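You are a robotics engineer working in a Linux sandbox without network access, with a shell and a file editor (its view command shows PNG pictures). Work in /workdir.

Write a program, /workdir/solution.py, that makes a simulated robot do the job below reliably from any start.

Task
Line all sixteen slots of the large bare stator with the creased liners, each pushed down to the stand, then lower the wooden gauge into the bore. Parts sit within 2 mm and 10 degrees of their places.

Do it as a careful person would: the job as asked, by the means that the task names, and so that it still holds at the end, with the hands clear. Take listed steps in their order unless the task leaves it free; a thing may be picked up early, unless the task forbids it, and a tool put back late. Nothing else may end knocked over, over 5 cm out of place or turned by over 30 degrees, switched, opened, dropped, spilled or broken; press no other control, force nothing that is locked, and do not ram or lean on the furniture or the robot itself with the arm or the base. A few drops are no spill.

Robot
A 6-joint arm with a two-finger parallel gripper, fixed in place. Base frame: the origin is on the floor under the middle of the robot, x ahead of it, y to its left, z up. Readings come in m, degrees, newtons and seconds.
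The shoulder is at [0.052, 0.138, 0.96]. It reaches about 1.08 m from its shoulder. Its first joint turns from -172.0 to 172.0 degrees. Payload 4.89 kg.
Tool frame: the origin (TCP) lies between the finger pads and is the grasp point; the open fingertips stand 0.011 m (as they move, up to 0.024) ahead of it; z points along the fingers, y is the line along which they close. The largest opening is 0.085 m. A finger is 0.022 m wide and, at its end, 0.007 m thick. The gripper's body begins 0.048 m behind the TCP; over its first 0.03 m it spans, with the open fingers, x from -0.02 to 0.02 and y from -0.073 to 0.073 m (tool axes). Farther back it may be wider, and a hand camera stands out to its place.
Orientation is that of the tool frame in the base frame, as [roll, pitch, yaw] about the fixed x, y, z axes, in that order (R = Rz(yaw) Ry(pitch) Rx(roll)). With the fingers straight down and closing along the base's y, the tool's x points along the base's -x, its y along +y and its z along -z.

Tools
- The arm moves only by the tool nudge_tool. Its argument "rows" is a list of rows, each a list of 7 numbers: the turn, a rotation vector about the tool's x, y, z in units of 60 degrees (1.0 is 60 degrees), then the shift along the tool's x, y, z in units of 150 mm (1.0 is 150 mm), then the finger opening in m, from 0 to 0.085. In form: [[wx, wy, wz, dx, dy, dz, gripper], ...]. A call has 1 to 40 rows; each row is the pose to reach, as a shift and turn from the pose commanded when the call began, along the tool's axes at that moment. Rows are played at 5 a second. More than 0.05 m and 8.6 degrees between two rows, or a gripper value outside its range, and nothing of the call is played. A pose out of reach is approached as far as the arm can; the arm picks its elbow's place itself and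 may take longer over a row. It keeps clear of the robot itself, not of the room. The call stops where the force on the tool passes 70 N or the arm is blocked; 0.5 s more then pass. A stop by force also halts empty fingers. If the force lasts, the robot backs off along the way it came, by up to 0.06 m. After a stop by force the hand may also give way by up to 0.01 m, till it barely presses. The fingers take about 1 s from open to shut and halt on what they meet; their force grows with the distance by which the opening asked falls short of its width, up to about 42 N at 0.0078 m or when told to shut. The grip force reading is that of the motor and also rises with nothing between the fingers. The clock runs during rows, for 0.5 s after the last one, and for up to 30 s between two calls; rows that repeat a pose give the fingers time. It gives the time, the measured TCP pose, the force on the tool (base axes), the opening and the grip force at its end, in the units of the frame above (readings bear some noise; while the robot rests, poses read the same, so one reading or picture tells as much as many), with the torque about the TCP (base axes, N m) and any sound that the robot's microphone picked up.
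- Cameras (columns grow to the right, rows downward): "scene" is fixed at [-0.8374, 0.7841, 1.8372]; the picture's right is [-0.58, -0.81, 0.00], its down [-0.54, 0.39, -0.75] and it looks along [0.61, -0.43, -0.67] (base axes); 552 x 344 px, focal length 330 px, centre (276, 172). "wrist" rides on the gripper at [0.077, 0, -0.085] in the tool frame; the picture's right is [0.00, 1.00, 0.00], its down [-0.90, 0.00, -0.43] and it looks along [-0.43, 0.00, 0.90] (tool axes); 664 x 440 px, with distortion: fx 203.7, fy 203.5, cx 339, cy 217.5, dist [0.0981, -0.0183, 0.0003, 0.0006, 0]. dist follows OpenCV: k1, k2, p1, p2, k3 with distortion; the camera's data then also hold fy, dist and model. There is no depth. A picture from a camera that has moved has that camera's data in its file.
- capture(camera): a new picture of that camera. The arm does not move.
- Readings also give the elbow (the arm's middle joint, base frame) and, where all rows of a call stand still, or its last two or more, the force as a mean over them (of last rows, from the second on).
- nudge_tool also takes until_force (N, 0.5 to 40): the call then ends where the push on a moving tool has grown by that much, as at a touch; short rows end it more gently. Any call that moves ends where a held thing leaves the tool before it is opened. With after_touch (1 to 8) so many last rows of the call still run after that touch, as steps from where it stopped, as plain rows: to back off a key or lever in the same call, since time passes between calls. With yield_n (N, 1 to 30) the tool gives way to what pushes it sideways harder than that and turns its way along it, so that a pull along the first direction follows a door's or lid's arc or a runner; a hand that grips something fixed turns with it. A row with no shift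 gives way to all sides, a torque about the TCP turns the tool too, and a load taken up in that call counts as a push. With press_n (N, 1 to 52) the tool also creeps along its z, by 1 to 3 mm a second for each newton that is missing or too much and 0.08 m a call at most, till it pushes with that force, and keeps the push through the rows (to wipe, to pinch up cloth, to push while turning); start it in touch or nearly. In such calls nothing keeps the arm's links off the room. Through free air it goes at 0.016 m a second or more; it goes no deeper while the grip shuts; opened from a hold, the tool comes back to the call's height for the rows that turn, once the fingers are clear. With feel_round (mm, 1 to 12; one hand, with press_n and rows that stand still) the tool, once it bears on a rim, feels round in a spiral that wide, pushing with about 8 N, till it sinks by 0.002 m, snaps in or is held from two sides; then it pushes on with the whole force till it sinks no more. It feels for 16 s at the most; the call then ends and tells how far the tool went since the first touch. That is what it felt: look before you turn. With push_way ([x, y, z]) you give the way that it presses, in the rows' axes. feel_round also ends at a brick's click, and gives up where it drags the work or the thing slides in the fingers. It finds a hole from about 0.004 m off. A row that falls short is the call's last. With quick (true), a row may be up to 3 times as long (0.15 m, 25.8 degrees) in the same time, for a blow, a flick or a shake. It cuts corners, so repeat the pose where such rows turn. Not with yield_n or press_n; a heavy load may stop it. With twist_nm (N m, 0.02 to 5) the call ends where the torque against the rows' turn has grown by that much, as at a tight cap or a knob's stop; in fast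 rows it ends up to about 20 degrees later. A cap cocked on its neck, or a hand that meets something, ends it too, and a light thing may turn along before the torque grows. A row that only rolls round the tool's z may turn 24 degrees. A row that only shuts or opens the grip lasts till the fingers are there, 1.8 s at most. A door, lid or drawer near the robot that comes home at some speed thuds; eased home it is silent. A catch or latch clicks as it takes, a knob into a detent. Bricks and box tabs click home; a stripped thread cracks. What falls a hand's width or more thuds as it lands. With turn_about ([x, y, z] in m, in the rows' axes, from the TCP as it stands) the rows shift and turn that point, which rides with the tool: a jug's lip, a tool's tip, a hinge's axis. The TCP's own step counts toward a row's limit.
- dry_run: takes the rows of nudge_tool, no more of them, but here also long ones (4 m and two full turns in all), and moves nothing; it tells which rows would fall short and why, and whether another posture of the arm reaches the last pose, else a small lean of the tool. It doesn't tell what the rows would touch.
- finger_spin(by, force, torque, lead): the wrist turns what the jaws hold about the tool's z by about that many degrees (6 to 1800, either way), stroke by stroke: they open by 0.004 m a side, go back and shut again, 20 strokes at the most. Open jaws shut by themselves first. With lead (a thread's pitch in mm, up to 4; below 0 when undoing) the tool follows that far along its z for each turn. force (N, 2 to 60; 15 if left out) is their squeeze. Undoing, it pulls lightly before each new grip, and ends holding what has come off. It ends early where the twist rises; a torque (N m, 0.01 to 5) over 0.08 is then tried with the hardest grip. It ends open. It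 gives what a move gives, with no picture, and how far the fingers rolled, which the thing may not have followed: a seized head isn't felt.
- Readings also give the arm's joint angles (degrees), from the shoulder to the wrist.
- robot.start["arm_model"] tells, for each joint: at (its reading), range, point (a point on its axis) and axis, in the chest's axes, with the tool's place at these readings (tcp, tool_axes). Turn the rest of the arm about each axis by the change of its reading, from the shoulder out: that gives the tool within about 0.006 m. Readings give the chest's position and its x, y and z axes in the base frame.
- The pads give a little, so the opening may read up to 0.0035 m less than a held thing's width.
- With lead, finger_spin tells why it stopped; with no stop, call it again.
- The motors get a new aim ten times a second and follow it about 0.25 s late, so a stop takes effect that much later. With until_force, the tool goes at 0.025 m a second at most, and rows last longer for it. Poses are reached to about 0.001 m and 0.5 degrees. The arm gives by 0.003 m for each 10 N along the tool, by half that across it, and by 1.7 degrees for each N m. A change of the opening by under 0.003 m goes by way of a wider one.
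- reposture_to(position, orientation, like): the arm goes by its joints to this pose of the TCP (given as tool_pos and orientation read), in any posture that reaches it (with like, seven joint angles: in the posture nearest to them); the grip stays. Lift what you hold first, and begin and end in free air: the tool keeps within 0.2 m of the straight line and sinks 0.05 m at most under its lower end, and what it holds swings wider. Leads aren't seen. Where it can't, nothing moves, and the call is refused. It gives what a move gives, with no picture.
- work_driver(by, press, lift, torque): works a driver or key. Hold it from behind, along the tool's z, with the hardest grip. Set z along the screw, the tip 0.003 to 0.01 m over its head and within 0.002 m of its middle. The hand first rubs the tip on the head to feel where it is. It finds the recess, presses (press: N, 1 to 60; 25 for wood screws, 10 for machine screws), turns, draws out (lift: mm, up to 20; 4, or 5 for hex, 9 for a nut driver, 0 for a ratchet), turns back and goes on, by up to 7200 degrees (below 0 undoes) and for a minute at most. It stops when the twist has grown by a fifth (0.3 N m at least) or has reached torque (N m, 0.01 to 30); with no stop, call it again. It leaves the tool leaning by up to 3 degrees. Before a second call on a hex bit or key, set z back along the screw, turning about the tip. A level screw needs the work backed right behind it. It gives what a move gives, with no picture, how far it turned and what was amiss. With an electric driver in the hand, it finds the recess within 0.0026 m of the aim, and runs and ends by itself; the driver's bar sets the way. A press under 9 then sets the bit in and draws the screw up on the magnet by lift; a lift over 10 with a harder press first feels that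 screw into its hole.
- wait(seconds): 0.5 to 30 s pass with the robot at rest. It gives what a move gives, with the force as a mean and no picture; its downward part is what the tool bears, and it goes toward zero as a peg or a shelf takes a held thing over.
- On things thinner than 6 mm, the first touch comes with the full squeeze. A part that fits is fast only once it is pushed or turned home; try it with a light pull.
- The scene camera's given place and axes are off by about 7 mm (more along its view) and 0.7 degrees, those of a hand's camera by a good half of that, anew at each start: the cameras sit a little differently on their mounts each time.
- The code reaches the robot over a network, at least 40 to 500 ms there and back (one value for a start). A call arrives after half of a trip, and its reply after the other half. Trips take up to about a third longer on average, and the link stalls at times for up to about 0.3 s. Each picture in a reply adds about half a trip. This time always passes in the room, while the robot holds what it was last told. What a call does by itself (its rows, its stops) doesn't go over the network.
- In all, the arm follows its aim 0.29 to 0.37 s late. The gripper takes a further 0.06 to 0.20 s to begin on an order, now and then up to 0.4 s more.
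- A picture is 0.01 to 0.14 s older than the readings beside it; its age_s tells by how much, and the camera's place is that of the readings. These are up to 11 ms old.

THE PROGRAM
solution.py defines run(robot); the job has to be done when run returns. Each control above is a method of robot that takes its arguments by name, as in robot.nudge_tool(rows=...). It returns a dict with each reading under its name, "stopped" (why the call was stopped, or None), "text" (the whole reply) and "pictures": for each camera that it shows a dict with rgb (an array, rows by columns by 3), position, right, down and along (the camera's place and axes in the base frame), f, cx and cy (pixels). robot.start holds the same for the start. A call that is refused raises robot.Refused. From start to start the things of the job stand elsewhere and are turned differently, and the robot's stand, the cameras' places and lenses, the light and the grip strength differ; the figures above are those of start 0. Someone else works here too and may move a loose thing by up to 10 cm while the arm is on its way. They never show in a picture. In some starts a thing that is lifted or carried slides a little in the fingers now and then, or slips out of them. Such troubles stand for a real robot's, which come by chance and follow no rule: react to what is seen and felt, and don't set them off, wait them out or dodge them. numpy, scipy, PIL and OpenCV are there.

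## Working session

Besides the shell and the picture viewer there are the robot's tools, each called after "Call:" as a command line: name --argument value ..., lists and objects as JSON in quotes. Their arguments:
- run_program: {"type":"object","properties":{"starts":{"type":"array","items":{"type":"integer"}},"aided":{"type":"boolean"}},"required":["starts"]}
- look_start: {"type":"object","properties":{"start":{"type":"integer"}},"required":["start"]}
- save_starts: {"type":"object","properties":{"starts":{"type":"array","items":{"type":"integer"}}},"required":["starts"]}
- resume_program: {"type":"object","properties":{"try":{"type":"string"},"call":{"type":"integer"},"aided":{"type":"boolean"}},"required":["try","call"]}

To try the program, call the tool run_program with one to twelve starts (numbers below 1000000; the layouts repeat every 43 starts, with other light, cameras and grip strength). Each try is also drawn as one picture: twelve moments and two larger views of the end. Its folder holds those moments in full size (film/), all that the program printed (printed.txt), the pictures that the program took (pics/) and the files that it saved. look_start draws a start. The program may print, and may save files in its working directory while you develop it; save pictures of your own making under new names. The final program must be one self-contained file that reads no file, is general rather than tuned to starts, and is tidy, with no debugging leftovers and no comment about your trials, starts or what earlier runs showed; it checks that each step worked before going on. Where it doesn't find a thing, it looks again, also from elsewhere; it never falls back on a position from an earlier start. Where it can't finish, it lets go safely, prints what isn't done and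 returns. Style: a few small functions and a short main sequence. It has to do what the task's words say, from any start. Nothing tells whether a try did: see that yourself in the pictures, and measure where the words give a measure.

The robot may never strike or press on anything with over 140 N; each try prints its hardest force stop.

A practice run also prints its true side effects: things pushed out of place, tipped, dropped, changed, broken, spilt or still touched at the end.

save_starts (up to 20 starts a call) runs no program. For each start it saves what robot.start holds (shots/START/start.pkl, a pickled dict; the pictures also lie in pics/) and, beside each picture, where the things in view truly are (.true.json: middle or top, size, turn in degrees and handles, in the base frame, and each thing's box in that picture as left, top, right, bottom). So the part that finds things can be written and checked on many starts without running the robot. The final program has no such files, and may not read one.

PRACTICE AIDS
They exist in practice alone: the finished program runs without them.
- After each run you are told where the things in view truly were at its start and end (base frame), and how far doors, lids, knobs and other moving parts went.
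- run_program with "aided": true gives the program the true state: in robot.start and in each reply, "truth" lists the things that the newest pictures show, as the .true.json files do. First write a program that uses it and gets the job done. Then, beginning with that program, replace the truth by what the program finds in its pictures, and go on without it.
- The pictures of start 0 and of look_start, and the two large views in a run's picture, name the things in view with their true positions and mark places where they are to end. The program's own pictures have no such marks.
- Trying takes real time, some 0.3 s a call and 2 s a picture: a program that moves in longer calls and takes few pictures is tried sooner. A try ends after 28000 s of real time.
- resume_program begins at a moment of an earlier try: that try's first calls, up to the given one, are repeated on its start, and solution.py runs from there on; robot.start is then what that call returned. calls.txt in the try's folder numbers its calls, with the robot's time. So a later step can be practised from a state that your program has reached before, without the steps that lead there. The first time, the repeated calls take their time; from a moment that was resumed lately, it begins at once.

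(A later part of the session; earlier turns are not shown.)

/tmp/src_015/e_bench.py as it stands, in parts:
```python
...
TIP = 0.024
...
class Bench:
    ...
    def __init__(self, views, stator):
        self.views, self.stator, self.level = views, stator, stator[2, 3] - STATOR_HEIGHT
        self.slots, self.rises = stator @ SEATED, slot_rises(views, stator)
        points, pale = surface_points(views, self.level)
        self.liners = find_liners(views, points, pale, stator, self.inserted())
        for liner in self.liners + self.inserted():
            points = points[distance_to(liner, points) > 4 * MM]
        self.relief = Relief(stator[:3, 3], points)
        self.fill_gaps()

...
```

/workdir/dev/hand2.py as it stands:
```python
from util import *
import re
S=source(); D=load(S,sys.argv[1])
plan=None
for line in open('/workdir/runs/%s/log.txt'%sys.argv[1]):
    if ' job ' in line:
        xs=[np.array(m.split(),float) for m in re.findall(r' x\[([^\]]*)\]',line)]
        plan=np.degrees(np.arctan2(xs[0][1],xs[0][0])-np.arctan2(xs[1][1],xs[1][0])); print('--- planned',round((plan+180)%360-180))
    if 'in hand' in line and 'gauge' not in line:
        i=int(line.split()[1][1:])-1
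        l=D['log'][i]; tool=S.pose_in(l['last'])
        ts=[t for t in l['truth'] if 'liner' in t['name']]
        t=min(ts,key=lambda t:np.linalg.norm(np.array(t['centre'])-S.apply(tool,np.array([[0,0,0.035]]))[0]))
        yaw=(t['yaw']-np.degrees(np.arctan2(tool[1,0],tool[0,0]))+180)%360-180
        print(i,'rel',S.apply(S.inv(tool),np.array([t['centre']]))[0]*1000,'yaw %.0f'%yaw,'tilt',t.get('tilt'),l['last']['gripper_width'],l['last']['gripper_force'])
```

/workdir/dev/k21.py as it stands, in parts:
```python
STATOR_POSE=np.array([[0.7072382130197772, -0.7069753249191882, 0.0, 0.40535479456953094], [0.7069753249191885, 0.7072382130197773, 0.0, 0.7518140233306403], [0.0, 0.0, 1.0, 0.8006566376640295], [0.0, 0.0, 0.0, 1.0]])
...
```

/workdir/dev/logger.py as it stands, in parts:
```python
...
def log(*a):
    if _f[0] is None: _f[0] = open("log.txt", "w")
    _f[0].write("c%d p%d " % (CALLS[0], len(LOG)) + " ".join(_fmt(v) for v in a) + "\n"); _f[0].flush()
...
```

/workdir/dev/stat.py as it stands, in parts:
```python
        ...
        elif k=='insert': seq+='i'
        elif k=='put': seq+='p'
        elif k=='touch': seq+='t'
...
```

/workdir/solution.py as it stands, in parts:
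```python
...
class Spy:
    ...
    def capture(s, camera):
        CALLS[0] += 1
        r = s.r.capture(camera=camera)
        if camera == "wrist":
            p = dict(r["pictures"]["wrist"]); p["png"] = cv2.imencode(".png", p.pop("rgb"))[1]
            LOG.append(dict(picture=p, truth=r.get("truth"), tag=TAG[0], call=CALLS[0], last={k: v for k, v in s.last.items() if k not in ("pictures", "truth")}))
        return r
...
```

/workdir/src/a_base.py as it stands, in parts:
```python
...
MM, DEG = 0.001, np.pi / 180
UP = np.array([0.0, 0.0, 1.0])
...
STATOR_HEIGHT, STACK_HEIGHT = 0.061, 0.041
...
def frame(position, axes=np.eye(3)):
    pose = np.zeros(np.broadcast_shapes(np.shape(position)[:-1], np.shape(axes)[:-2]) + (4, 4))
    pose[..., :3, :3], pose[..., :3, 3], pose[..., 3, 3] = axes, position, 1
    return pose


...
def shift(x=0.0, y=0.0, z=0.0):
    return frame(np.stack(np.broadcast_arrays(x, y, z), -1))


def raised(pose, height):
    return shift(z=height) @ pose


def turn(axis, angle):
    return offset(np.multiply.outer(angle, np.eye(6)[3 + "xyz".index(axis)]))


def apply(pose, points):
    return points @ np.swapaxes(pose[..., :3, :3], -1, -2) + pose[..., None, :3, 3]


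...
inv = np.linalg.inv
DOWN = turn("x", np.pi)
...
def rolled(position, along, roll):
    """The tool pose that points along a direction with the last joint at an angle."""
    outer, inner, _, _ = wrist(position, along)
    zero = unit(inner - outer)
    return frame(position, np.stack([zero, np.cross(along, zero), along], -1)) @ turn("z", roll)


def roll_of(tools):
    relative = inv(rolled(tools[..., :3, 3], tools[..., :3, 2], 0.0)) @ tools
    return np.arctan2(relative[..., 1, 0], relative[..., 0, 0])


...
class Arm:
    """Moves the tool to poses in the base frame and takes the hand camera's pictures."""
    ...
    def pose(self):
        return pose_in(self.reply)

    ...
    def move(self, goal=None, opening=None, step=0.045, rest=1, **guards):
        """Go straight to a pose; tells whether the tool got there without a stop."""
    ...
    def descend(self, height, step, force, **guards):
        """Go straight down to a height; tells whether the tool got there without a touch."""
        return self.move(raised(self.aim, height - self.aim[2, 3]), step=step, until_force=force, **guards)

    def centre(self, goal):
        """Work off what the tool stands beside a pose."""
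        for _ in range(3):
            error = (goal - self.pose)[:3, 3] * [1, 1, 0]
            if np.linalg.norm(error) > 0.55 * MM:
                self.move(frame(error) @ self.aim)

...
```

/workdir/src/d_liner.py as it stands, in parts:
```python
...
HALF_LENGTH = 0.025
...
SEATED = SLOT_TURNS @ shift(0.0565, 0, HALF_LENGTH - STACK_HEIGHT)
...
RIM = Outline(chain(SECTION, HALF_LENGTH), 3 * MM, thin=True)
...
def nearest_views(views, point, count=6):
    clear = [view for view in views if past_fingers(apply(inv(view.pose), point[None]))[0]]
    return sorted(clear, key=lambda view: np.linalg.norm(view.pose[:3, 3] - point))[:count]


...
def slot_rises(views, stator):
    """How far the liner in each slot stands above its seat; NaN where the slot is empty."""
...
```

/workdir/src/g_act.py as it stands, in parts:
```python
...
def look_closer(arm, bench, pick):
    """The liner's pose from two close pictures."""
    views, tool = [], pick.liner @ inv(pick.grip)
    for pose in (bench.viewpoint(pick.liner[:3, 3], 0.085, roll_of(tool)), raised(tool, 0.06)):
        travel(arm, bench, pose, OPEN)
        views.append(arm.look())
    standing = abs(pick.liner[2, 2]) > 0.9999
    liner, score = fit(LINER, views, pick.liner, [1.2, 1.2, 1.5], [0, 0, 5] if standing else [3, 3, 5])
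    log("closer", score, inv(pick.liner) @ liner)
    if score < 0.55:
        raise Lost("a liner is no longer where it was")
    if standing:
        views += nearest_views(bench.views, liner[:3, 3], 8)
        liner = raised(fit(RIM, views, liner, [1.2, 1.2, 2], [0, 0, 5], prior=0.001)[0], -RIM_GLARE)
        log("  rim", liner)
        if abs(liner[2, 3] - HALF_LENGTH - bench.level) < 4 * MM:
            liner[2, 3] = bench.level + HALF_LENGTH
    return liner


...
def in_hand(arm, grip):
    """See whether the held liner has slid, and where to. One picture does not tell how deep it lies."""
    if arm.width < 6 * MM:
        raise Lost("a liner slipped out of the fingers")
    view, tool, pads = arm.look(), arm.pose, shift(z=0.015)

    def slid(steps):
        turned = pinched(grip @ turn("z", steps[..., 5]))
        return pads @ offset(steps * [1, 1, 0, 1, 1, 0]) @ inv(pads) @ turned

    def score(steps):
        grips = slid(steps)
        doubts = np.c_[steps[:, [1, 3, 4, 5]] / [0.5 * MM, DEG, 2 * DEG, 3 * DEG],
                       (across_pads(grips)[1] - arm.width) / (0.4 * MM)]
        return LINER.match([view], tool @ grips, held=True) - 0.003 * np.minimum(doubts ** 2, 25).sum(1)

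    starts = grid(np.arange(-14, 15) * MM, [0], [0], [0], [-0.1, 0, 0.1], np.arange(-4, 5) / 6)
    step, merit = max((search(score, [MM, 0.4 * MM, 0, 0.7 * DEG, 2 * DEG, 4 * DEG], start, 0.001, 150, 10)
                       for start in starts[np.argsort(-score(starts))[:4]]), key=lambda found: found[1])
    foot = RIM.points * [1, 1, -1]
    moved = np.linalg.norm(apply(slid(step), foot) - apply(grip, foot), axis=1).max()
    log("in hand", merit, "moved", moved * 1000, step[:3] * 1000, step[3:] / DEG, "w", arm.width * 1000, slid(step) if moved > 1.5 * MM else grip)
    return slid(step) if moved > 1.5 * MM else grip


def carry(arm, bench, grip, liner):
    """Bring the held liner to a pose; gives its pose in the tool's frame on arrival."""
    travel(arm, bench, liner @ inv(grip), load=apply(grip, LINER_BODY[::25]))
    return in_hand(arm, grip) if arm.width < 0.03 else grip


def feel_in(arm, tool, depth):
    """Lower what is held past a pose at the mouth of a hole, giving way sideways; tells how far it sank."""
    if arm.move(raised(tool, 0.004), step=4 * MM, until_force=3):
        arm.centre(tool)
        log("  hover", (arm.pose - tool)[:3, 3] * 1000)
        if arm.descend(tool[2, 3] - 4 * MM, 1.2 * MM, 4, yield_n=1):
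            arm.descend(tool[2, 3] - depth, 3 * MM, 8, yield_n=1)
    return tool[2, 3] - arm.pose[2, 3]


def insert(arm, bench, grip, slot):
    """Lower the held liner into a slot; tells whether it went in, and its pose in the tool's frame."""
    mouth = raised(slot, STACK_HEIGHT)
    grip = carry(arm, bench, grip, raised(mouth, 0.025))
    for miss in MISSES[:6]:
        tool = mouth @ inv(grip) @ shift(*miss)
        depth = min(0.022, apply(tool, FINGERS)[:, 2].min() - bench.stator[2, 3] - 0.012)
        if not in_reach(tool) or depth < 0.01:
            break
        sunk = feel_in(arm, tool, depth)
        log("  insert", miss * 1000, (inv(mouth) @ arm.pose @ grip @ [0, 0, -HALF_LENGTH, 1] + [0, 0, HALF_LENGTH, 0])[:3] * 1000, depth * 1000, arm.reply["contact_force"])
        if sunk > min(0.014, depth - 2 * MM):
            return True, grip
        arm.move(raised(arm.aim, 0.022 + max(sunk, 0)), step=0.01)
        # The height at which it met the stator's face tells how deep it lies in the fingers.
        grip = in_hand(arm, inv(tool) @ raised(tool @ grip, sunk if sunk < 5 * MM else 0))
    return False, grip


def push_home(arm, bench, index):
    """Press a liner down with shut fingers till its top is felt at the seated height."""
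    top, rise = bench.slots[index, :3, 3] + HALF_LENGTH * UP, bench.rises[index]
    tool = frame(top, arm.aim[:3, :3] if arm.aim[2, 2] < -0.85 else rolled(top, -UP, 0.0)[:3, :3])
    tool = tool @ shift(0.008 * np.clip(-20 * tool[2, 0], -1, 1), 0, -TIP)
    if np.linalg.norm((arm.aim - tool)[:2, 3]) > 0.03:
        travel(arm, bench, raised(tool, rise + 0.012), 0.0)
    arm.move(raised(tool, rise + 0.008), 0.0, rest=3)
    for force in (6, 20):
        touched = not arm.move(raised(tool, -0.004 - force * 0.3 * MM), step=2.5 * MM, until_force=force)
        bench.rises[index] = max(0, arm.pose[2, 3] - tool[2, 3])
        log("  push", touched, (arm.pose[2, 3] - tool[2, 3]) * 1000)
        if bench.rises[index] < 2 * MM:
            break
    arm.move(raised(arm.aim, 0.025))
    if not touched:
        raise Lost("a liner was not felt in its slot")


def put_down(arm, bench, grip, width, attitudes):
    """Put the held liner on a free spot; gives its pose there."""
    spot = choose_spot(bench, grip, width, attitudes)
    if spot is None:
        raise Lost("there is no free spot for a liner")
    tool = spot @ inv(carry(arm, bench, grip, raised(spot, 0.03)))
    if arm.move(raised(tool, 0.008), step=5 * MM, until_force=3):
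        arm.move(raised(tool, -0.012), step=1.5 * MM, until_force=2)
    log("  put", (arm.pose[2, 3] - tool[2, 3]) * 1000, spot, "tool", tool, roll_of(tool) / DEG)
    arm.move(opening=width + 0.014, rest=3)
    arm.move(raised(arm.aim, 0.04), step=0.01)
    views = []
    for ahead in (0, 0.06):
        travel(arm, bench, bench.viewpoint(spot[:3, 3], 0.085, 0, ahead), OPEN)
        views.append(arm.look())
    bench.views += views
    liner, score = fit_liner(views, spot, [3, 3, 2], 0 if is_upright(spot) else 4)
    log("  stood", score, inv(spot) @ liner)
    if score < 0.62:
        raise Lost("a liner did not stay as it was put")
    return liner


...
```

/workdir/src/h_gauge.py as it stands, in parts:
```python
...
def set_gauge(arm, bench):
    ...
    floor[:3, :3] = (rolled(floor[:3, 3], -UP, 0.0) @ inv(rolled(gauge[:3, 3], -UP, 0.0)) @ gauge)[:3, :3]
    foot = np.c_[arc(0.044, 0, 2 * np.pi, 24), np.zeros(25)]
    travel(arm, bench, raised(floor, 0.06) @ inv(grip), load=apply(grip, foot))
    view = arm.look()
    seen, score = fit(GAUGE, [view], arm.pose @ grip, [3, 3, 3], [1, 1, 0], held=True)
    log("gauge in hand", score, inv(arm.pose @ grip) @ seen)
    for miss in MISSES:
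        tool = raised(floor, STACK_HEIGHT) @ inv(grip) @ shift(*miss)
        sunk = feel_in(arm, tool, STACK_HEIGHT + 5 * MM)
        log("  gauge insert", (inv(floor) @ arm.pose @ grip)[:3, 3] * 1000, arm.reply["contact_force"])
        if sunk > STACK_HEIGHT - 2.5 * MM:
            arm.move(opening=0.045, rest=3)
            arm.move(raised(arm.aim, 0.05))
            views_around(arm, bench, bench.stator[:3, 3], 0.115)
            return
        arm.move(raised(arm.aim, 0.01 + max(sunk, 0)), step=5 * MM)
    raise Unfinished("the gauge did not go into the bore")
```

```bash
cd /workdir; python3 dev/stat.py 018; grep -h "gauge in hand\|gauge insert" runs/018*/log.txt | sed 's/  */ /g'; grep -B8 "LOST" runs/018_start26/log.txt | sed 's/  */ /g' | cut -c1-260; grep "seen" runs/018_start2/log.txt runs/018_start27/log.txt | sed 's/  */ /g' | cut -c1-160
```

```text
018_start2  [S15+0] iP si i i i i i i i i i sis3is4ii i ^Ltp sii<c485 p107: 2 slots are still empty> [S2+14]<c578 p152: 2 slots are still empty> [S2+14]<c671 p197: 2 slots are still empty> [S2+14]<c764 p242: 2 slots are still empty> [S1+14]<c857 p287: 2 slots are still empty> (c861 p287 cpu 170)
018_start21  [S16+0] siiPP i sis5isi i i i i i i i i i si ^Ls3p siiiii ^Ls3p i ^Ltp i [C-2.5..0.0] G G G G G (c658 p139 cpu 80)
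018_start26  [S15+0] i i si i i i i i i i i ^Lp<c394 p94: a liner did not stay as it was put> [S5+11] i ^Ltsp si ^Lp i ^Ltsp si ^Lp sis3isiiiis3p isisii [C-2.6..-0.0] G (c818 p202 cpu 131)
018_start27  [S14+0] si i i i i i i i i i i i i i<c410 p98: 2 slots are still empty> [S2+14] i i [C-2.6..-0.2] G (c587 p162 cpu 89)
c619 p135 gauge in hand 0.504 <[-0.6 -0.5 1. ] z[-0. 0. 1.] x[1. 0. 0.]>
c625 p135 gauge insert [ 0.48 0.22 37.7 ] [-2.000 -0.200 -0.200]
c629 p135 gauge insert [-1.14 -0.32 36.7 ] [-1.600 -2.800 -1.900]
c633 p135 gauge insert [-0.95 -0.45 35.2 ] [-0.400 0.300 -2.200]
c639 p135 gauge insert [ 0.67 0.41 38.4 ] [-0.300 -1.200 -0.300]
c646 p135 gauge insert [-0.49 0.13 0.2 ] [0.500 -0.800 0.300]
c801 p198 gauge in hand 0.499 <[ 0. -0.6 0.4] z[0. 0.01 1. ] x[ 1. -0. -0.]>
c806 p198 gauge insert [-0.19 -0.26 0.1 ] [0.200 0.300 -0.200]
c572 p158 gauge in hand 0.543 <[ 0.6 1.7 -1.6] z[0.03 0.01 1. ] x[ 1. -0. -0.03]>
c575 p158 gauge insert [0.08 0.35 0. ] [-0.400 -0.400 0.900]
c366 p89 push True -0.175
c367 p89 LINED 6 11
c367 p89 job <[246.6 397.7 750.8] z[-0.99 -0.1 -0.01] x[-0.07 0.77 -0.64]> cost 5.252 kind 24 tool <[221.9 395.1 771.8] z[ 0.38 0.04 -0.92] x[-0.92 -0.09 -0.39]>
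c374 p91 closer 0.765 <[ 0.9 0.5 -0.4] z[ 0. -0. 1.] x[ 1. -0.02 -0. ]>
c380 p91 pick [0.63 0.14 3.77] width 18.000 18.118 25.300 <[-15.4 0.1 25.3] z[ 0.93 -0. -0.38] x[0.24 0.77 0.59]>
c385 p92 in hand 0.590 moved 1.479 [ 0.29 -0.1 0. ] [0.2 1.24 2.15] w 18.000 <[-15.4 0.1 25.3] z[ 0.93 -0. -0.38] x[0.24 0.77 0.59]>
c387 p92 put 0.031 <[ -4.8 673.6 765. ] z[0. 0. 1.] x[-0.97 0.26 0. ]> tool <[ 9.6 683.7 788.8] z[-0.76 -0.53 -0.38] x[-0.31 -0.22 0.93]> 15.458
c394 p94 stood 0.337 <[-5.6 -0. 0. ] z[0. 0. 1.] x[0.56 0.83 0. ]>
c394 p94 LOST a liner did not stay as it was put
runs/018_start2/log.txt:c114 p56 seen <[319.1 822.6 748.3] z[ 0.91 0.41 -0.01] x[-0.4 0.89 0.2 ]> 0.745
runs/018_start2/log.txt:c114 p56 seen <[341.3 533.5 751. ] z[ 0.78 -0.63 0. ] x[-0.17 -0.21 -0.96]> 0.751
runs/018_start2/log.txt:c114 p56 seen <[621.1 333. 755.6] z[-0.72 0.69 -0.04] x[-0.68 -0.72 -0.15]> 0.534
runs/018_start2/log.txt:c578 p152 seen <[349.5 752. 785.8] z[0. 0. 1.] x[-1. 0.06 0. ]> 0.517
runs/018_start2/log.txt:c578 p152 seen <[319.4 822.5 748.6] z[ 0.91 0.42 -0.02] x[ 0.39 -0.83 0.4 ]> 0.723
runs/018_start2/log.txt:c578 p152 seen <[588.7 608.4 749.5] z[1. 0.07 0.01] x[-0.02 0.47 -0.88]> 0.639
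runs/018_start2/log.txt:c671 p197 seen <[319.1 822.2 747.8] z[ 0.91 0.41 -0.02] x[-0.4 0.9 0.19]> 0.742
runs/018_start2/log.txt:c671 p197 seen <[588.6 608.6 750. ] z[1. 0.06 0.03] x[-0.01 0.46 -0.89]> 0.649
runs/018_start2/log.txt:c764 p242 seen <[443.7 711.6 782.8] z[0. 0. 1.] x[ 0.65 -0.76 0. ]> 0.482
runs/018_start2/log.txt:c764 p242 seen <[710.9 610.2 788.9] z[0. 0. 1.] x[-0.27 -0.96 0. ]> 0.404
runs/018_start2/log.txt:c764 p242 seen <[712.5 610.2 788.2] z[0. 0. 1.] x[-0.07 -1. 0. ]> 0.401
runs/018_start2/log.txt:c764 p242 seen <[319.1 822.5 747.8] z[ 0.91 0.41 -0.01] x[-0.41 0.91 -0.09]> 0.747
runs/018_start2/log.txt:c764 p242 seen <[588.7 607.8 748.9] z[1. 0.07 0. ] x[-0.05 0.73 -0.69]> 0.636
runs/018_start2/log.txt:c857 p287 seen <[349.1 751.6 785.6] z[0. 0. 1.] x[-1. 0.03 0. ]> 0.539
runs/018_start2/log.txt:c857 p287 seen <[365.4 711.8 776.8] z[0. 0. 1.] x[-0.69 -0.73 0. ]> 0.414
runs/018_start2/log.txt:c857 p287 seen <[319. 822.4 747.7] z[ 0.91 0.42 -0.03] x[ 0.4 -0.85 0.35]> 0.736
runs/018_start27/log.txt:c114 p56 seen <[244.1 645.8 777.8] z[0. 0. 1.] x[-1. 0.06 0. ]> 0.464
runs/018_start27/log.txt:c114 p56 seen <[517.1 204.1 758. ] z[0.64 0.77 0.01] x[-0.52 0.44 -0.73]> 0.537
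runs/018_start27/log.txt:c503 p143 seen <[338.6 685.8 781.1] z[0. 0. 1.] x[-0.62 -0.78 0. ]> 0.500
```

```bash
cd /workdir && show(){ awk -v a=$2 -v b=$3 '{n=substr($1,2)+0} n>=a && n<=b' runs/$1/log.txt | grep -v "rise\|seen" | sed 's/ z\[0\. 0\. 1\.\]//; s/  */ /g' | cut -c1-${4:-215}; }; declare -f show > dev/show.sh; show 018_start21 114 185; grep -n "job" runs/018_start21/log.txt | tail -6 | cut -c1-60;  grep -n "job" runs/018_start26/log.txt | tail -3 | cut -c1-60
```

```text
c114 p56 SURVEY 16 0
c114 p56 job <[437.8 890.5 765.8] x[ 0.97 -0.22 0. ]> cost 2.253 kind None tool <[435.6 881. 797.7] z[ 0.09 0.4 -0.91] x[-0.21 -0.89 -0.41]>
c119 p58 closer 0.618 <[-0.6 -0.3 -0.6] x[ 0.99 -0.13 0. ]>
c119 p58 rim <[437.7 890.4 763.8] x[ 0.98 -0.21 0. ]>
c123 p58 pick [ 0.08 0.77 -0.21] width 19.500 19.500 33.800 <[ 4. -0. 33.3] z[-0.41 -0. -0.91] x[ 0. -1. 0.]>
c127 p59 in hand 0.638 moved 1.558 [-0.61 0.18 0. ] [-0.28 2.02 3.15] w 19.500 <[ 4. 0.2 33.1] z[-0.44 -0.01 -0.9 ] x[-0.05 -1. 0.03]>
c128 p59 hover [-0.11 0.36 4.09]
c130 p59 insert [0. 0.] [ -0.55 -0.13 -13.94] 18.022 [0.200 0.600 -0.600]
c132 p60 in hand 0.641 moved 1.104 [-0.19 0.63 0. ] [-0.57 0.63 2.28] w 19.500 <[ 4. 0.2 33.1] z[-0.44 -0.01 -0.9 ] x[-0.05 -1. 0.03]>
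c134 p60 hover [-0.41 0.26 4.29]
c136 p60 insert [0. 0.] [ -0.38 0.13 -16.42] 18.022 [0.600 0.300 0.800]
c140 p60 push True 3.016
c141 p60 push True 2.116
c142 p60 LINED 1 1
c142 p60 job <[237.6 886.6 780.1] x[ 0.62 -0.78 0. ]> cost 0.126 kind None tool <[237.5 886.8 814.1] z[-0. 0. -1.] x[-0.92 -0.4 0. ]>
c147 p62 closer 0.664 <[0.2 0. 0.8] x[1. 0. 0.]>
c147 p62 rim <[237.9 886.4 779.1] x[ 0.63 -0.78 0. ]>
c152 p62 pick [ 1.13 -1.71 -0.44] width 19.800 19.338 33.600 <[-1.5 -0.2 34.1] z[ 0. 0. -1.] x[-0.26 -0.97 -0. ]>
c156 p63 in hand 0.634 moved 1.320 [0.11 0.42 0. ] [ 0.56 1.21 -1.73] w 19.800 <[-1.5 -0.2 34.1] z[ 0. 0. -1.] x[-0.26 -0.97 -0. ]>
c157 p63 hover [-0.38 -0.3 5.05]
c159 p63 insert [0. 0.] [ 0.09 0.42 -22.25] 22.000 [0.000 0.700 -0.300]
c163 p63 push True 0.192
c164 p63 LINED 0 2
c164 p63 job <[ 86.4 795.5 766.4] x[-0.63 0.77 0. ]> cost 0.182 kind None tool <[ 86.6 795.4 800.4] z[-0. 0. -1.] x[-0.58 -0.81 -0. ]>
c168 p65 closer 0.633 <[0.6 0.1 0.3] x[ 1. -0.04 0. ]>
c168 p65 rim <[ 86. 796.3 764.8] x[-0.61 0.79 0. ]>
c174 p65 pick [ 0.71 0.09 -1.99] width 19.300 19.338 33.200 <[-0.8 0.2 35.9] z[ 0. 0. -1.] x[-0.26 0.97 -0. ]>
c178 p66 in hand 0.528 moved 1.946 [-2.14 0.79 0. ] [-0.13 1.44 -4.65] w 19.300 <[-2.4 1. 35.9] z[-0.02 -0. -1. ] x[-0.34 0.94 0.01]>
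c180 p66 hover [0.37 0.35 5.05]
c182 p66 insert [0. 0.] [ 1.15 -0.5 -4.22] 22.000 [0.700 -0.400 0.700]
c184 p67 in hand 0.492 moved 4.642 [ 4.87 -0.12 0. ] [ 0.04 -1.17 3.35] w 19.300 <[ 2. 0.1 31.6] z[-0. -0. -1.] x[-0.28 0.96 -0. ]>
139:c425 p98 job <[335.9 845.8 761.3] z[ 0.66 -0.63  0.4 ] x
145:c449 p103 job <[256.7 667.  766.9] z[0. 0. 1.] x[-0.68  
166:c495 p110 job <[104.9 784.3 748.2] z[-0.6  -0.8  -0.01] 
172:c522 p115 job <[244.9 656.2 765.5] z[0. 0. 1.] x[0.32 0.
181:c544 p118 job <[186.  910.2 752.1] z[-0.73  0.68  0.04] 
188:c574 p123 job <[236.7 646.3 764.9] z[0. 0. 1.] x[-0.74  
178:c663 p166 job <[150.5 565.4 751. ] z[ 0.9  -0.44  0.01] 
184:c689 p171 job <[197.8 471.5 764.8] z[0. 0. 1.] x[ 0.49 -
209:c740 p183 job <[198.2 473.5 766.2] z[0. 0. 1.] x[ 0.73 -
```

```bash
cd /workdir && . dev/show.sh; show 018_start21 185 193; show 018_start21 449 495 190; show 018_start26 689 775 190; cd dev; python3 hand2.py 018_start21 | sed -n '1,9p;38,50p' | sed 's/  */ /g';  python3 hand2.py 018_start26 | tail -14 | sed 's/  */ /g'
```

```text
c187 p67 hover [-0.33 -0.23 4.28]
c188 p67 insert [0. 0.] [-0.74 1. 4.29] 20.556 [1.100 0.000 1.700]
c190 p68 in hand 0.497 moved 2.460 [-3.07 -0.31 0. ] [-0.47 1.08 1.54] w 19.300 <[-0.6 0.1 35.8] z[-0.02 -0.01 -1. ] x[-0.26 0.97 -0. ]>
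c191 p68 hover [-0.08 0.25 3.9 ]
c193 p68 insert [1.4 0. ] [ -0.44 0.46 -20.92] 22.000 [0.800 1.600 1.400]
c449 p103 stood 0.663 <[0.1 0.1 2.4] x[ 1. -0.03 0. ]>
c449 p103 job <[256.7 667. 766.9] x[-0.68 0.73 0. ]> cost 0.042 kind None tool <[256.9 666.8 800.9] z[-0. 0. -1.] x[-0.53 -0.85 -0. ]>
c453 p105 closer 0.663 <[-0. 0.3 0.6] x[ 1. -0.03 0. ]>
c453 p105 rim <[257.1 668.1 763.7] x[-0.67 0.74 0. ]>
c458 p105 pick [-0.78 -0.32 0.11] width 19.500 19.338 34.100 <[ 0.8 0.2 33.8] z[ 0. 0. -1.] x[-0.26 0.97 -0. ]>
c462 p106 in hand 0.621 moved 1.618 [-0.12 1.28 0. ] [-0.06 0.97 -1.03] w 19.500 <[ 1. 1.5 33.8] z[-0.01 -0. -1. ] x[-0.28 0.96 0. ]>
c466 p106 hover [-0.87 -0.05 4.2 ]
c467 p106 insert [0. 0.] [-0.43 -0.51 -0. ] 22.000 [-0.900 -0.400 0.300]
c469 p107 in hand 0.634 moved 0.748 [-0.08 0.98 0. ] [-0.1 0.61 -1.86] w 19.500 <[ 1. 1.5 33.8] z[-0.01 -0. -1. ] x[-0.28 0.96 0. ]>
c473 p107 hover [-0.57 0.15 4.8 ]
c474 p107 insert [0. 0.] [-0.44 -0.4 0.09] 22.000 [0.200 -0.200 0.800]
c476 p108 in hand 0.623 moved 0.820 [-0.04 1.33 0. ] [ 0.08 0.6 -2.45] w 19.500 <[ 1. 1.5 33.9] z[-0.01 -0. -1. ] x[-0.28 0.96 0. ]>
c477 p108 hover [0.08 0.07 4.22]
c478 p108 insert [1.4 0. ] [-0.74 1.5 0.19] 22.000 [0.700 0.200 1.100]
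c480 p109 in hand 0.609 moved 0.788 [-0.29 1.31 0. ] [-0.38 0.74 -2.48] w 19.500 <[ 1. 1.5 34.1] z[-0.01 -0. -1. ] x[-0.28 0.96 0. ]>
c484 p109 hover [0.87 0.14 3.46]
c485 p109 insert [-1.4 0. ] [ 0.06 -0.4 -0.53] 22.000 [-0.100 -0.100 1.400]
c487 p110 in hand 0.619 moved 0.866 [0.28 1.11 0. ] [-0.23 0.63 -0.63] w 19.500 <[ 1. 1.5 33.6] z[-0.01 -0. -1. ] x[-0.28 0.96 0. ]>
c488 p110 hover [-0.36 0.2 3.52]
c490 p110 insert [0. 1.4] [ 1.52 -0.04 -20.78] 22.000 [-0.900 0.400 1.600]
c494 p110 push True 0.532
c495 p110 LINED 10 14
c495 p110 job <[104.9 784.3 748.2] z[-0.6 -0.8 -0.01] x[-0.8 0.6 0. ]> cost 8.089 kind 24 tool <[ 95. 763.7 771.7] z[ 0.02 0.31 -0.95] x[-0.62 -0.75 -0.25]>
c689 p171 stood 0.709 <[ 1.1 0.5 -0.2] x[ 1. -0.01 0. ]>
c689 p171 job <[197.8 471.5 764.8] x[ 0.49 -0.87 0. ]> cost 0.045 kind None tool <[197.6 471.7 798.8] z[-0. 0. -1.] x[-0.72 -0.7 -0. ]>
c693 p173 closer 0.701 <[ 0.4 0.3 -0.3] x[ 1. -0. 0.]>
c693 p173 rim <[197.3 472.1 763.8] x[ 0.45 -0.89 0. ]>
c697 p173 pick [-0.31 0.65 -0.22] width 19.400 19.338 24.600 <[ 0.3 -0.2 34.1] z[-0. -0. -1.] x[ 0.26 -0.97 0. ]>
c701 p174 in hand 0.549 moved 2.041 [ 0.5 -0.03 0. ] [-0.23 1.03 4.56] w 19.400 <[ 1.1 -0.1 34.1] z[-0.02 -0.01 -1. ] x[ 0.18 -0.98 0. ]>
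c702 p174 hover [-0.02 -0.26 3.69]
c704 p174 insert [0. 0.] [-0.33 0.03 -4.91] 22.000 [0.100 0.600 0.800]
c706 p175 in hand 0.526 moved 2.970 [ 2.9 -0.01 0. ] [-0.18 -0.42 -2.25] w 19.400 <[ 3.9 -0.2 29.2] z[-0.01 -0.01 -1. ] x[ 0.22 -0.98 0.01]>
c707 p175 insert [0. 0.] [ 0.23 -0.35 4.76] 18.032 [-0.200 -0.500 -0.100]
c709 p176 in hand 0.531 moved 2.345 [-2.89 0.38 0. ] [0.46 1.34 2.97] w 19.400 <[ 1.5 0.1 33.9] z[-0.03 -0. -1. ] x[ 0.17 -0.99 -0.01]>
c712 p176 hover [-0.45 -0.26 3.75]
c713 p176 insert [1.4 0. ] [ 0.43 -1.97 0.11] 22.000 [0.400 -0.700 0.900]
c715 p177 in hand 0.556 moved 0.555 [-0.56 0.07 0. ] [-0.04 0.12 0.43] w 19.400 <[ 1.5 0.1 34. ] z[-0.03 -0. -1. ] x[ 0.17 -0.99 -0.01]>
c717 p177 hover [-0.18 -0.24 4.3 ]
c718 p177 insert [-1.4 0. ] [ 0.02 1.11 -0.15] 22.000 [-0.100 -0.400 1.000]
c720 p178 in hand 0.527 moved 0.518 [-0.06 0.09 0. ] [0.09 0.58 0.56] w 19.400 <[ 1.5 0.1 33.8] z[-0.03 -0. -1. ] x[ 0.17 -0.99 -0.01]>
c721 p178 hover [0.18 0.39 3.25]
c722 p178 insert [0. 1.4] [-1.83 -0.41 0.05] 22.000 [0.500 0.700 1.800]
c724 p179 in hand 0.529 moved 0.264 [-0.33 0.15 0. ] [0.14 0.2 0. ] w 19.400 <[ 1.5 0.1 33.9] z[-0.03 -0. -1. ] x[ 0.17 -0.99 -0.01]>
c725 p179 hover [0.29 0.32 4.4 ]
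c727 p179 insert [ 0. -1.4] [-0.13 0.17 -4.8 ] 22.000 [1.900 1.300 0.700]
c729 p180 in hand 0.536 moved 2.816 [ 2.85 -0.16 0. ] [-0.33 -0.77 -3.05] w 19.400 <[ 4. -0.3 29.1] z[-0.02 -0.01 -1. ] x[ 0.22 -0.98 0. ]>
c732 p181 in hand 0.507 moved 0.441 [ 0.39 -0.4 0. ] [-0.28 -0.42 -1.82] w 19.400 <[ 4. -0.3 29.1] z[-0.02 -0.01 -1. ] x[ 0.22 -0.98 0. ]>
c734 p181 put 4.938 <[196.8 472.2 765. ] x[ 0.71 -0.71 0. ]> tool <[198.2 475.3 794.2] z[ 0.02 0.01 -1. ] x[-0.53 -0.85 -0.02]> 0.540
c740 p183 stood 0.715 <[0.1 1.9 1.2] x[1. 0.03 0. ]>
c740 p183 job <[198.2 473.5 766.2] x[ 0.73 -0.68 0. ]> cost 0.128 kind None tool <[198.2 473.5 800.2] z[-0. 0. -1.] x[-0.68 -0.73 0. ]>
c744 p185 closer 0.722 <[ 0.1 0.1 -0.4] x[ 1. -0.03 0. ]>
c744 p185 rim <[197.2 473.2 762.9] x[ 0.59 -0.81 0. ]>
c750 p185 pick [ 1.05 1.2 -0.32] width 20.000 19.500 25.000 <[-1. -0. 34.2] z[ 0. 0. -1.] x[ 0. -1. -0.]>
c754 p186 in hand 0.551 moved 1.179 [-1.42 -0.74 0. ] [-0.72 1.16 3.84] w 20.000 <[-1. -0. 34.2] z[ 0. 0. -1.] x[ 0. -1. -0.]>
c755 p186 hover [-0.14 0.49 3.8 ]
c757 p186 insert [0. 0.] [-0.75 -0.38 -4.1 ] 22.000 [0.500 0.100 0.800]
c759 p187 in hand 0.506 moved 2.064 [ 1.44 -0.13 0. ] [ 0.2 -0.27 4.71] w 20.000 <[ 0.3 -0.3 30.1] z[ 0.01 0.01 -1. ] x[-0.08 -1. -0.01]>
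c761 p187 hover [0.32 0.16 4.31]
c762 p187 insert [0. 0.] [-0.17 0.28 4.31] 18.998 [-0.800 0.200 1.900]
c764 p188 in hand 0.545 moved 2.075 [-3.28 -0.58 0. ] [-0.32 1.66 0.48] w 20.000 <[-2.4 -0.6 34.4] z[-0.02 -0. -1. ] x[-0.09 -1. 0. ]>
c765 p188 hover [-0.17 0.49 3.82]
c766 p188 insert [1.4 0. ] [-0.42 -1.19 0.08] 22.000 [0.200 0.000 0.300]
c768 p189 in hand 0.565 moved 0.640 [ 0.39 -0.44 0. ] [-0.24 0.26 -0.04] w 20.000 <[-2.4 -0.6 34.5] z[-0.02 -0. -1. ] x[-0.09 -1. 0. ]>
c769 p189 hover [ 0.35 -0.22 4.33]
c771 p189 insert [-1.4 0. ] [ -0.11 1.21 -21.83] 22.000 [-0.800 0.500 0.100]
c775 p189 push True 0.019
--- planned 90
58 rel [ 4.2 -0.14 32.74] yaw 90 tilt 0 0.0195 33.7
59 rel [ 4.07 0.3 32.62] yaw 90 tilt 2 0.0195 33.9
--- planned 105
62 rel [-0.9 0.36 34.3 ] yaw 105 tilt 0 0.0198 33.9
--- planned -105
65 rel [-0.81 -0.37 34.8 ] yaw -104 tilt 0 0.0193 34.1
66 rel [-0.31 0.2 35.72] yaw -104 tilt 2 0.0193 33.8
67 rel [-0.85 0.18 35.8 ] yaw -104 tilt 0 0.0193 33.9
--- planned -87
112 rel [-16.52 0.24 26.89] yaw 106 tilt 3 0.0197 33.9
--- planned -105
117 rel [ 1.12 0.13 33.1 ] yaw -106 tilt 0 0.0195 34.2
--- planned -113
120 rel [-9.96 -1. 24.69] yaw -173 tilt 0 0.0139 33.7
--- planned -105
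125 rel [ 1.32 0.06 33.6 ] yaw -104 tilt 0 0.0194 33.8
--- planned 75
173 rel [ 1.67 0.3 34.49] yaw 74 tilt 1 0.0194 24.9
174 rel [ 1.39 -0.04 33.78] yaw 75 tilt 0 0.0194 25.2
175 rel [ 1.93 -0.07 33.98] yaw 75 tilt 0 0.0194 24.6
176 rel [ 1.71 -0.51 34.17] yaw 75 tilt 1 0.0194 24.5
177 rel [ 1.12 -0.37 33.98] yaw 75 tilt 1 0.0194 24.9
178 rel [ 1.74 0.1 34.26] yaw 75 tilt 1 0.0194 24.9
179 rel [ 1.7 -0.39 33.56] yaw 76 tilt 0 0.0194 25.1
180 rel [ 1.23 0.19 33.68] yaw 76 tilt 0 0.0194 24.4
--- planned 90
185 rel [-0.86 0.2 34.5 ] yaw 97 tilt 1 0.02 24.6
186 rel [-1.28 -0.76 33.9 ] yaw 96 tilt 1 0.02 24.8
187 rel [-1.82 -0.6 33.59] yaw 97 tilt 1 0.02 25.4
188 rel [-1.76 -0.01 34.25] yaw 96 tilt 1 0.02 24.5
```

```bash
cd /workdir && cat > dev/exp3.py <<'E'
def held_truth(robot, arm):
    r = robot.capture(camera="wrist"); tool = arm.pose
    t = min((t for t in r["truth"] if "liner" in t["name"]), key=lambda t: np.linalg.norm(np.array(t["centre"]) - apply(tool, np.array([[0, 0, 0.035]]))[0]))
    return (apply(inv(tool), np.array([t["centre"]]))[0] * 1000).round(1), round((t["yaw"] - np.degrees(np.arctan2(tool[1, 0], tool[0, 0])) + 180) % 360 - 180, 1), t["tilt"]
def run(robot):
    np.set_printoptions(precision=1, suppress=True, linewidth=200)
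    arm = Arm(robot); arm.opening = 0.0
    slots = STATOR_POSE @ SEATED
    grip = frame(np.array([0.9, 0.1, 34.2]) * MM) @ DOWN @ turn("z", 74 * DEG)
    slot = slots[np.linalg.norm(slots[:, :2, 3] - (arm.pose @ grip)[:2, 3], axis=1).argmin()]
    mouth = raised(slot, STACK_HEIGHT) @ shift(-0.3 * MM, 0.5 * MM)
    def foot(): return ((inv(mouth) @ arm.pose @ grip @ [0, 0, -HALF_LENGTH, 1])[:3] + [0, 0, HALF_LENGTH]) * 1000
    for spin in (0, 3, -3, 5, -5, 7, -7, 10, -10, 14, -14):
        tool = mouth @ turn("z", spin * DEG) @ inv(grip)
        arm.move(raised(tool, 0.004), step=5 * MM); arm.centre(tool)
        out = []
        for depth, step, force in ((10, 1.2, 4), (14, 1.2, 9), (14, 1.2, 16)):
            ok = arm.descend(tool[2, 3] - depth * MM, step * MM, force, yield_n=1)
            out += [foot(), round(np.degrees(np.arctan2(*(inv(tool) @ arm.pose)[1::-1, 0])), 1), arm.reply["wrist_torque"][2]]
            if ok: break
        arm.move(raised(arm.aim, tool[2, 3] + 0.01 - arm.aim[2, 3]), step=5 * MM)
        t = held_truth(robot, arm)
        print(spin, *out, "|", *t)
        grip = frame(grip[:3, 3]) @ DOWN @ turn("z", t[1] * DEG)
E
cat src/a_base.py src/b_stator.py src/c_map.py src/d_liner.py dev/k21.py dev/exp3.py > solution.py
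```

```text
(no output)
```

Call:
resume_program --try "015_start21" --call 171 --aided true

```text
start 21: the program ran to its end; ended at 377 s after 69 calls; force stops 0; side effects: ln liner1 is still touched; picture: runs/019_start21/film.png
truly, at the start (base frame, m): creased slot liner middle [0.336, 0.845, 0.76], turned 139.0 degrees; creased slot liner middle [0.238, 0.886, 0.779], turned -51.0 degrees; creased slot liner middle [0.186, 0.91, 0.75], turned -44.0 degrees; creased slot liner middle [0.086, 0.796, 0.765], turned 129.0 degrees; creased slot liner middle [0.104, 0.785, 0.746], turned -37.0 degrees; creased slot liner middle [0.27, 0.599, 0.765], turned 98.0 degrees; creased slot liner middle [0.319, 0.574, 0.765], turned 1.0 degrees; creased slot liner middle [0.29, 0.657, 0.765], turned -144.0 degrees; creased slot liner middle [0.441, 0.408, 0.765], turned 159.0 degrees; creased slot liner middle [0.19, 0.631, 0.765], turned -164.0 degrees; creased slot liner middle [0.356, 0.489, 0.765], turned 87.0 degrees; creased slot liner middle [0.437, 0.89, 0.765], turned -12.0 degrees; creased slot liner middle [0.362, 0.616, 0.765], turned -81.0 degrees; creased slot liner middle [0.288, 0.544, 0.765], turned -34.0 degrees; creased slot liner middle [0.511, 0.637, 0.779], turned 172.0 degrees; creased slot liner middle [0.596, 0.56, 0.765], turned -50.0 degrees
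truly, at the end (base frame, m): creased slot liner middle [0.336, 0.845, 0.76], turned 137.0 degrees; creased slot liner middle [0.427, 0.804, 0.835], turned 54.0 degrees; creased slot liner middle [0.186, 0.91, 0.75], turned -44.0 degrees; creased slot liner middle [0.086, 0.796, 0.765], turned 129.0 degrees; creased slot liner middle [0.104, 0.785, 0.746], turned -37.0 degrees; creased slot liner middle [0.27, 0.599, 0.765], turned 98.0 degrees; creased slot liner middle [0.319, 0.574, 0.765], turned 1.0 degrees; creased slot liner middle [0.29, 0.657, 0.765], turned -144.0 degrees; creased slot liner middle [0.19, 0.631, 0.765], turned -164.0 degrees; creased slot liner middle [0.356, 0.489, 0.765], turned 87.0 degrees; creased slot liner middle [0.235, 0.688, 0.765], turned -7.0 degrees; creased slot liner middle [0.362, 0.616, 0.765], turned -81.0 degrees; creased slot liner middle [0.288, 0.544, 0.765], turned -34.0 degrees; creased slot liner middle [0.511, 0.637, 0.779], turned 172.0 degrees; creased slot liner middle [0.596, 0.56, 0.765], turned -50.0 degrees; wooden bore gauge middle [0.628, 0.636, 0.777], turned 124.0 degrees
0 [ 0.1 -0.2 -9.8] -0.1 0.0 | [ 1.2 -0.5 34.6] 73.4 1
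3 [ 0.5 -0.2 -5.3] -0.1 -0.04 [  0.2  -0.2 -11.1] -0.1 -0.06 | [ 0.6  0.5 33.8] 73.8 1
-3 [  0.   -0.5 -10.5] -0.3 0.0 | [ 1.3 -0.3 33.9] 73.0 1
5 [-0.2 -0.1 -4. ] 0.3 -0.05 [ 0.  -0.2 -4.4] 0.5 -0.09 [ 0.1 -0.3 -4.8] 0.5 -0.17 | [ 0.7  0.7 34.3] 72.7 1
-5 [-0.2  0.  -4.2] -0.1 0.03 [-0.1  0.1 -4.4] -0.2 0.1 [ 0.  -0.3 -6.2] -0.3 0.14 | [ 1.3 -0.4 34.2] 74.2 1
7 [-0.7  0.  -3.3] 0.1 -0.08 [-0.6  0.1 -3.6] 0.2 -0.08 [-0.6 -0.2 -4.1] 0.3 -0.14 | [ 2.1  0.1 34. ] 73.7 1
-7 [-0.5  0.3 -2.8] -0.1 0.05 [-0.8  0.3 -3.2] -0.2 0.08 [-0.6  0.  -4. ] -0.3 0.18 | [ 1.  -0.3 34. ] 73.2 1
10 [-0.4  0.3 -1.8] 0.2 -0.04 [-0.6  0.3 -2.2] 0.3 -0.06 [-0.6  0.1 -2.8] 0.6 -0.13 | [ 1.5 -0.6 34.1] 73.1 1
-10 [-0.1  0.  -2. ] -0.1 0.07 [-0.3 -0.1 -2.4] -0.1 0.06 [-0.2 -0.1 -3. ] -0.5 0.12 | [ 1.5 -0.6 34.2] 73.4 1
14 [ 0.4 -0.3 -0.3] 0.1 0.04 [ 0.2 -0.1 -0.4] 0.1 -0.01 [-0.3 -0.2 -1.5] 0.7 -0.11 | [ 1.  -0.6 33.9] 73.4 1
-14 [-0.1 -0.4 -0.6] -0.3 -0.05 [-0.1 -0.3 -1.1] -0.4 0.08 [-0.1 -0.2 -1.5] -0.7 0.11 | [ 1.3 -0.4 34.2] 73.4 1
```

```bash
cd /workdir && python3 - <<'E'
def sub(path, a, b):
    s=open(path).read(); assert s.count(a)==1, (path, a, s.count(a)); open(path,'w').write(s.replace(a,b))
s=open('src/g_act.py').read()
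a=s.index('    foot = RIM.points'); b=s.index('def carry')
s=s[:a]+'''    seen = step.copy()
    # The grip as planned is better known than a picture shows it, so only clear changes count.
    if abs(step[4]) < 4 * DEG:
        step[[0, 4]] = step[0] + step[4] * apply(inv(pads) @ grip, -HALF_LENGTH * UP[None])[0, 2], 0
    step *= np.abs(step) > [1.5 * MM, 1, 1, 1, 0, 8 * DEG]
    log("in hand", merit, "moved", abs(step[0]) * 1000 + abs(step[4:]).sum() / DEG, seen[:3] * 1000, seen[3:] / DEG, "w", arm.width * 1000, slid(step))
    return slid(step)


'''+s[b:]
a=s.index('def feel_in'); b=s.index('def insert')
s=s[:a]+'''def feel_in(arm, tool, grip, depth):
    """Lower what is held past a pose at the mouth of a hole; tells how far it sank.

    The tool gives way sideways, and where the thing wedges, it turns the way that the hole twists it.
    """
    if arm.move(raised(tool, 0.004), step=4 * MM, until_force=3):
        arm.centre(tool)
        log("  hover", (arm.pose - tool)[:3, 3] * 1000)
        arm.descend(tool[2, 3] - 3 * MM, 1.2 * MM, 4, yield_n=1)
    for _ in range(5):
        if arm.pose[2, 3] > tool[2, 3] - MM or arm.descend(tool[2, 3] - depth, 2.5 * MM, 9, yield_n=1):
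            break
        if arm.pose[2, 3] < tool[2, 3] - depth + 7 * MM:
            break
        axis = frame((arm.aim @ grip)[:3, 3])
        twist = arm.reply["wrist_torque"] + np.cross((arm.aim - axis)[:3, 3], arm.reply["contact_force"])
        log("  wedged", (tool - arm.pose)[2, 3] * 1000, twist[2])
        arm.move(axis @ turn("z", np.copysign(3.5 * DEG, twist[2])) @ inv(axis) @ arm.aim)
    return tool[2, 3] - arm.pose[2, 3]


'''+s[b:]
s=s.replace("sunk = feel_in(arm, tool, depth)","sunk = feel_in(arm, tool, grip, depth)").replace("if sunk > min(0.014, depth - 2 * MM):","if sunk > 8 * MM:")
s=s.replace("sunk if sunk < 5 * MM else 0","sunk if sunk < 3 * MM else 0")
s=s.replace("nearest_views(bench.views, liner[:3, 3], 8)","nearest_views(bench.views + bench.latest, liner[:3, 3], 8)").replace("bench.views += views","bench.latest = views")
a=s.index('    top, rise = bench.slots'); b=s.index('    if np.linalg.norm((arm.aim - tool)')
s=s[:a]+'''    rise = bench.rises[index]
    tool = rolled(bench.slots[index, :3, 3] + (HALF_LENGTH + TIP) * UP, -UP, roll_of(arm.aim))
'''+s[b:]
s=s.replace("if np.linalg.norm((arm.aim - tool)[:2, 3]) > 0.03:","if np.linalg.norm((arm.aim - tool)[:2, 3]) > 0.03:")
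s=s.replace("touched = not arm.move(raised(tool, -0.004 - force * 0.3 * MM), step=2.5 * MM, until_force=force)","touched = not arm.descend(tool[2, 3] - 0.004 - force * 0.3 * MM, 2.5 * MM, force)")
open('src/g_act.py','w').write(s)
sub('src/h_gauge.py','feel_in(arm, tool, STACK_HEIGHT + 5 * MM)','feel_in(arm, tool, grip, STACK_HEIGHT + 5 * MM)')
sub('src/e_bench.py','''        self.slots, self.rises = stator @ SEATED, slot_rises(views, stator)
''','''        self.slots, self.rises, self.latest = stator @ SEATED, slot_rises(views, stator), []
''')
sub('dev/stat.py',"elif k=='put'","elif k=='wedged': seq+='w'\n        elif k=='put'")
E
cat dev/det3.py dev/sim2.py dev/map1.py
```

```text
from util import *
S=source()
def errs(T,L):
    t=min(L,key=lambda t:np.linalg.norm(T[:3,3]-t['centre'])); d=(T[:3,3]-t['centre'])*1000
    return t,d,np.degrees(np.arccos(min(1,abs(T[2,2]))))
for r in sys.argv[1:]:
    D=load(S,r); idx=[i for i,l in enumerate(D['log']) if l['tag']=='survey'][:45]; V=[D['view'](i) for i in idx]; st=S.squared([D['view'](i) for i in range(1,11)],D['stator'])
    L=[t for t in truth(D,range(idx[-1]+1)) if 'slot liner' in t['name']]; level=st[2,3]-0.061
    f='/tmp/sp_%s.pkl'%r
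    if not os.path.exists(f): pickle.dump(S.surface_points(V,level),open(f,'wb'))
    P,pale=pickle.load(open(f,'rb')); t0=time.time()
    rec=[]; orig=S.fit_liner
    def spy(*a):
        o=orig(*a); rec.append((a[3],*o)); return o
    S.fit_liner=spy; F=S.find_liners(V,P,pale,st,[]); S.fit_liner=orig
    out={}
    for tilt,p,s in rec:
        t,d,tl=errs(p,L); ok=np.linalg.norm(d)<6 and abs(tl-min(t['tilt'],180-t['tilt']))<12
        out.setdefault((tilt>0,ok),[]).append((s,d,tl,t['tilt']))
    print(r,len(F),'%.0fs'%(time.time()-t0),'stand true min %.2f'%min(o[0] for o in out[False,True]),'dz %.1f'%np.mean([o[1][2] for o in out[False,True]]),'false max %.2f'%max([o[0] for o in out.get((False,False),[])]+[0]),'strip false',np.sort([o[0] for o in out.get((True,False),[])])[-3:])
    for o in out.get((True,True),[]): print('      %.2f'%o[0],o[1].round(1),'%.0f %d'%o[2:])
    print('   missed',[(S.apply(np.linalg.inv(st),np.array([t['centre']]))[0].round(2).tolist(),t['tilt']) for t in L if min(np.linalg.norm(T[:3,3]-t['centre']) for T in F)>0.004],flush=True)
from util import *
S=source(); S.TAG=['']; globals().update({k:v for k,v in S.__dict__.items() if not k.startswith('__') and k not in('load','truth','sheet','source')})
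def fmt(v): return "<%s z%s x%s>" % ((v[:3, 3] * 1000).round(0), v[:3, 2].round(2), v[:3, 0].round(2))
D=load(S,sys.argv[1]); k=int(sys.argv[2])
idx=[i for i,l in enumerate(D['log']) if l['tag']=='survey'][45*k:45*k+45]; V=[D['view'](i) for i in idx]; st=D['stator']
b=Bench(V,st); L=b.liners[-1]; print(fmt(L),fmt(inv(st)@L))
for fam in (FROM_ASIDE,ANYHOW):
    p=ranked_picks(b,L,fam); print(len(p),[(round(k.cost,1),k.width) for k in p[:5]])
g=grid(np.arange(0.05,-0.05,-0.002),np.arange(0.04,-0.04,-0.002),[0]); P=apply(frame(L[:3,3],st[:3,:3]),g)
np.set_printoptions(threshold=99999,linewidth=250)
print(np.int32(np.rint((b.relief.under(P)-b.level)*1000)).reshape(50,40)[::2])
v=nearest_views(V,L[:3,3],4); ims=[]
for w in v:
    x,y=np.int32(w.pixels(L[:3,3])); ims.append(cv2.resize(cv2.getRectSubPix(w.rgb[...,::-1].copy(),(120,120),(float(x),float(y))),None,fx=3,fy=3))
sheet(ims,4)
from util import *
S=source(); D=load(S,sys.argv[1]); S.TAG=['']
idx=[i for i,l in enumerate(D['log']) if l['tag']=='survey']
k=int(sys.argv[2]); idx=idx[45*k:45*k+45]
views=[D['view'](i) for i in idx]; st=D['stator']; level=st[2,3]-0.061
t=time.time(); pts,pale=S.surface_points(views,level); print(time.time()-t,len(pts))
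loc=S.apply(S.inv(st),pts)
H=np.zeros((330,520),np.float32)
r=np.rint((0.26-loc[:,0])/0.002).astype(int); c=np.rint((0.52-loc[:,1])/0.002).astype(int); ok=(r>=0)&(r<330)&(c>=0)&(c<520)
np.maximum.at(H,(r[ok],c[ok]),pts[ok,2]-level+0.01)
im=cv2.applyColorMap(np.uint8(np.clip(H/0.09,0,1)*255),cv2.COLORMAP_TURBO); im[H==0]=0
im=cv2.resize(im,None,fx=3,fy=3,interpolation=cv2.INTER_NEAREST)
for t in truth(D,idx):
    u,v,_=S.apply(S.inv(st),np.array([t['centre']]))[0]
    cv2.circle(im,(int((0.52-v)/0.002*3),int((0.26-u)/0.002*3)),24,(255,255,255),1)
for w in views:
    u,v,_=S.apply(S.inv(st),w.pose[None,:3,3])[0]; cv2.circle(im,(int((0.52-v)/0.002*3),int((0.26-u)/0.002*3)),3,(255,0,255),-1)
cv2.imwrite('/tmp/a.png',im)
sheet([views[j].rgb[:,:,::-1] for j in (2,5,8,11,20,37)],3,'/tmp/b.png')
```

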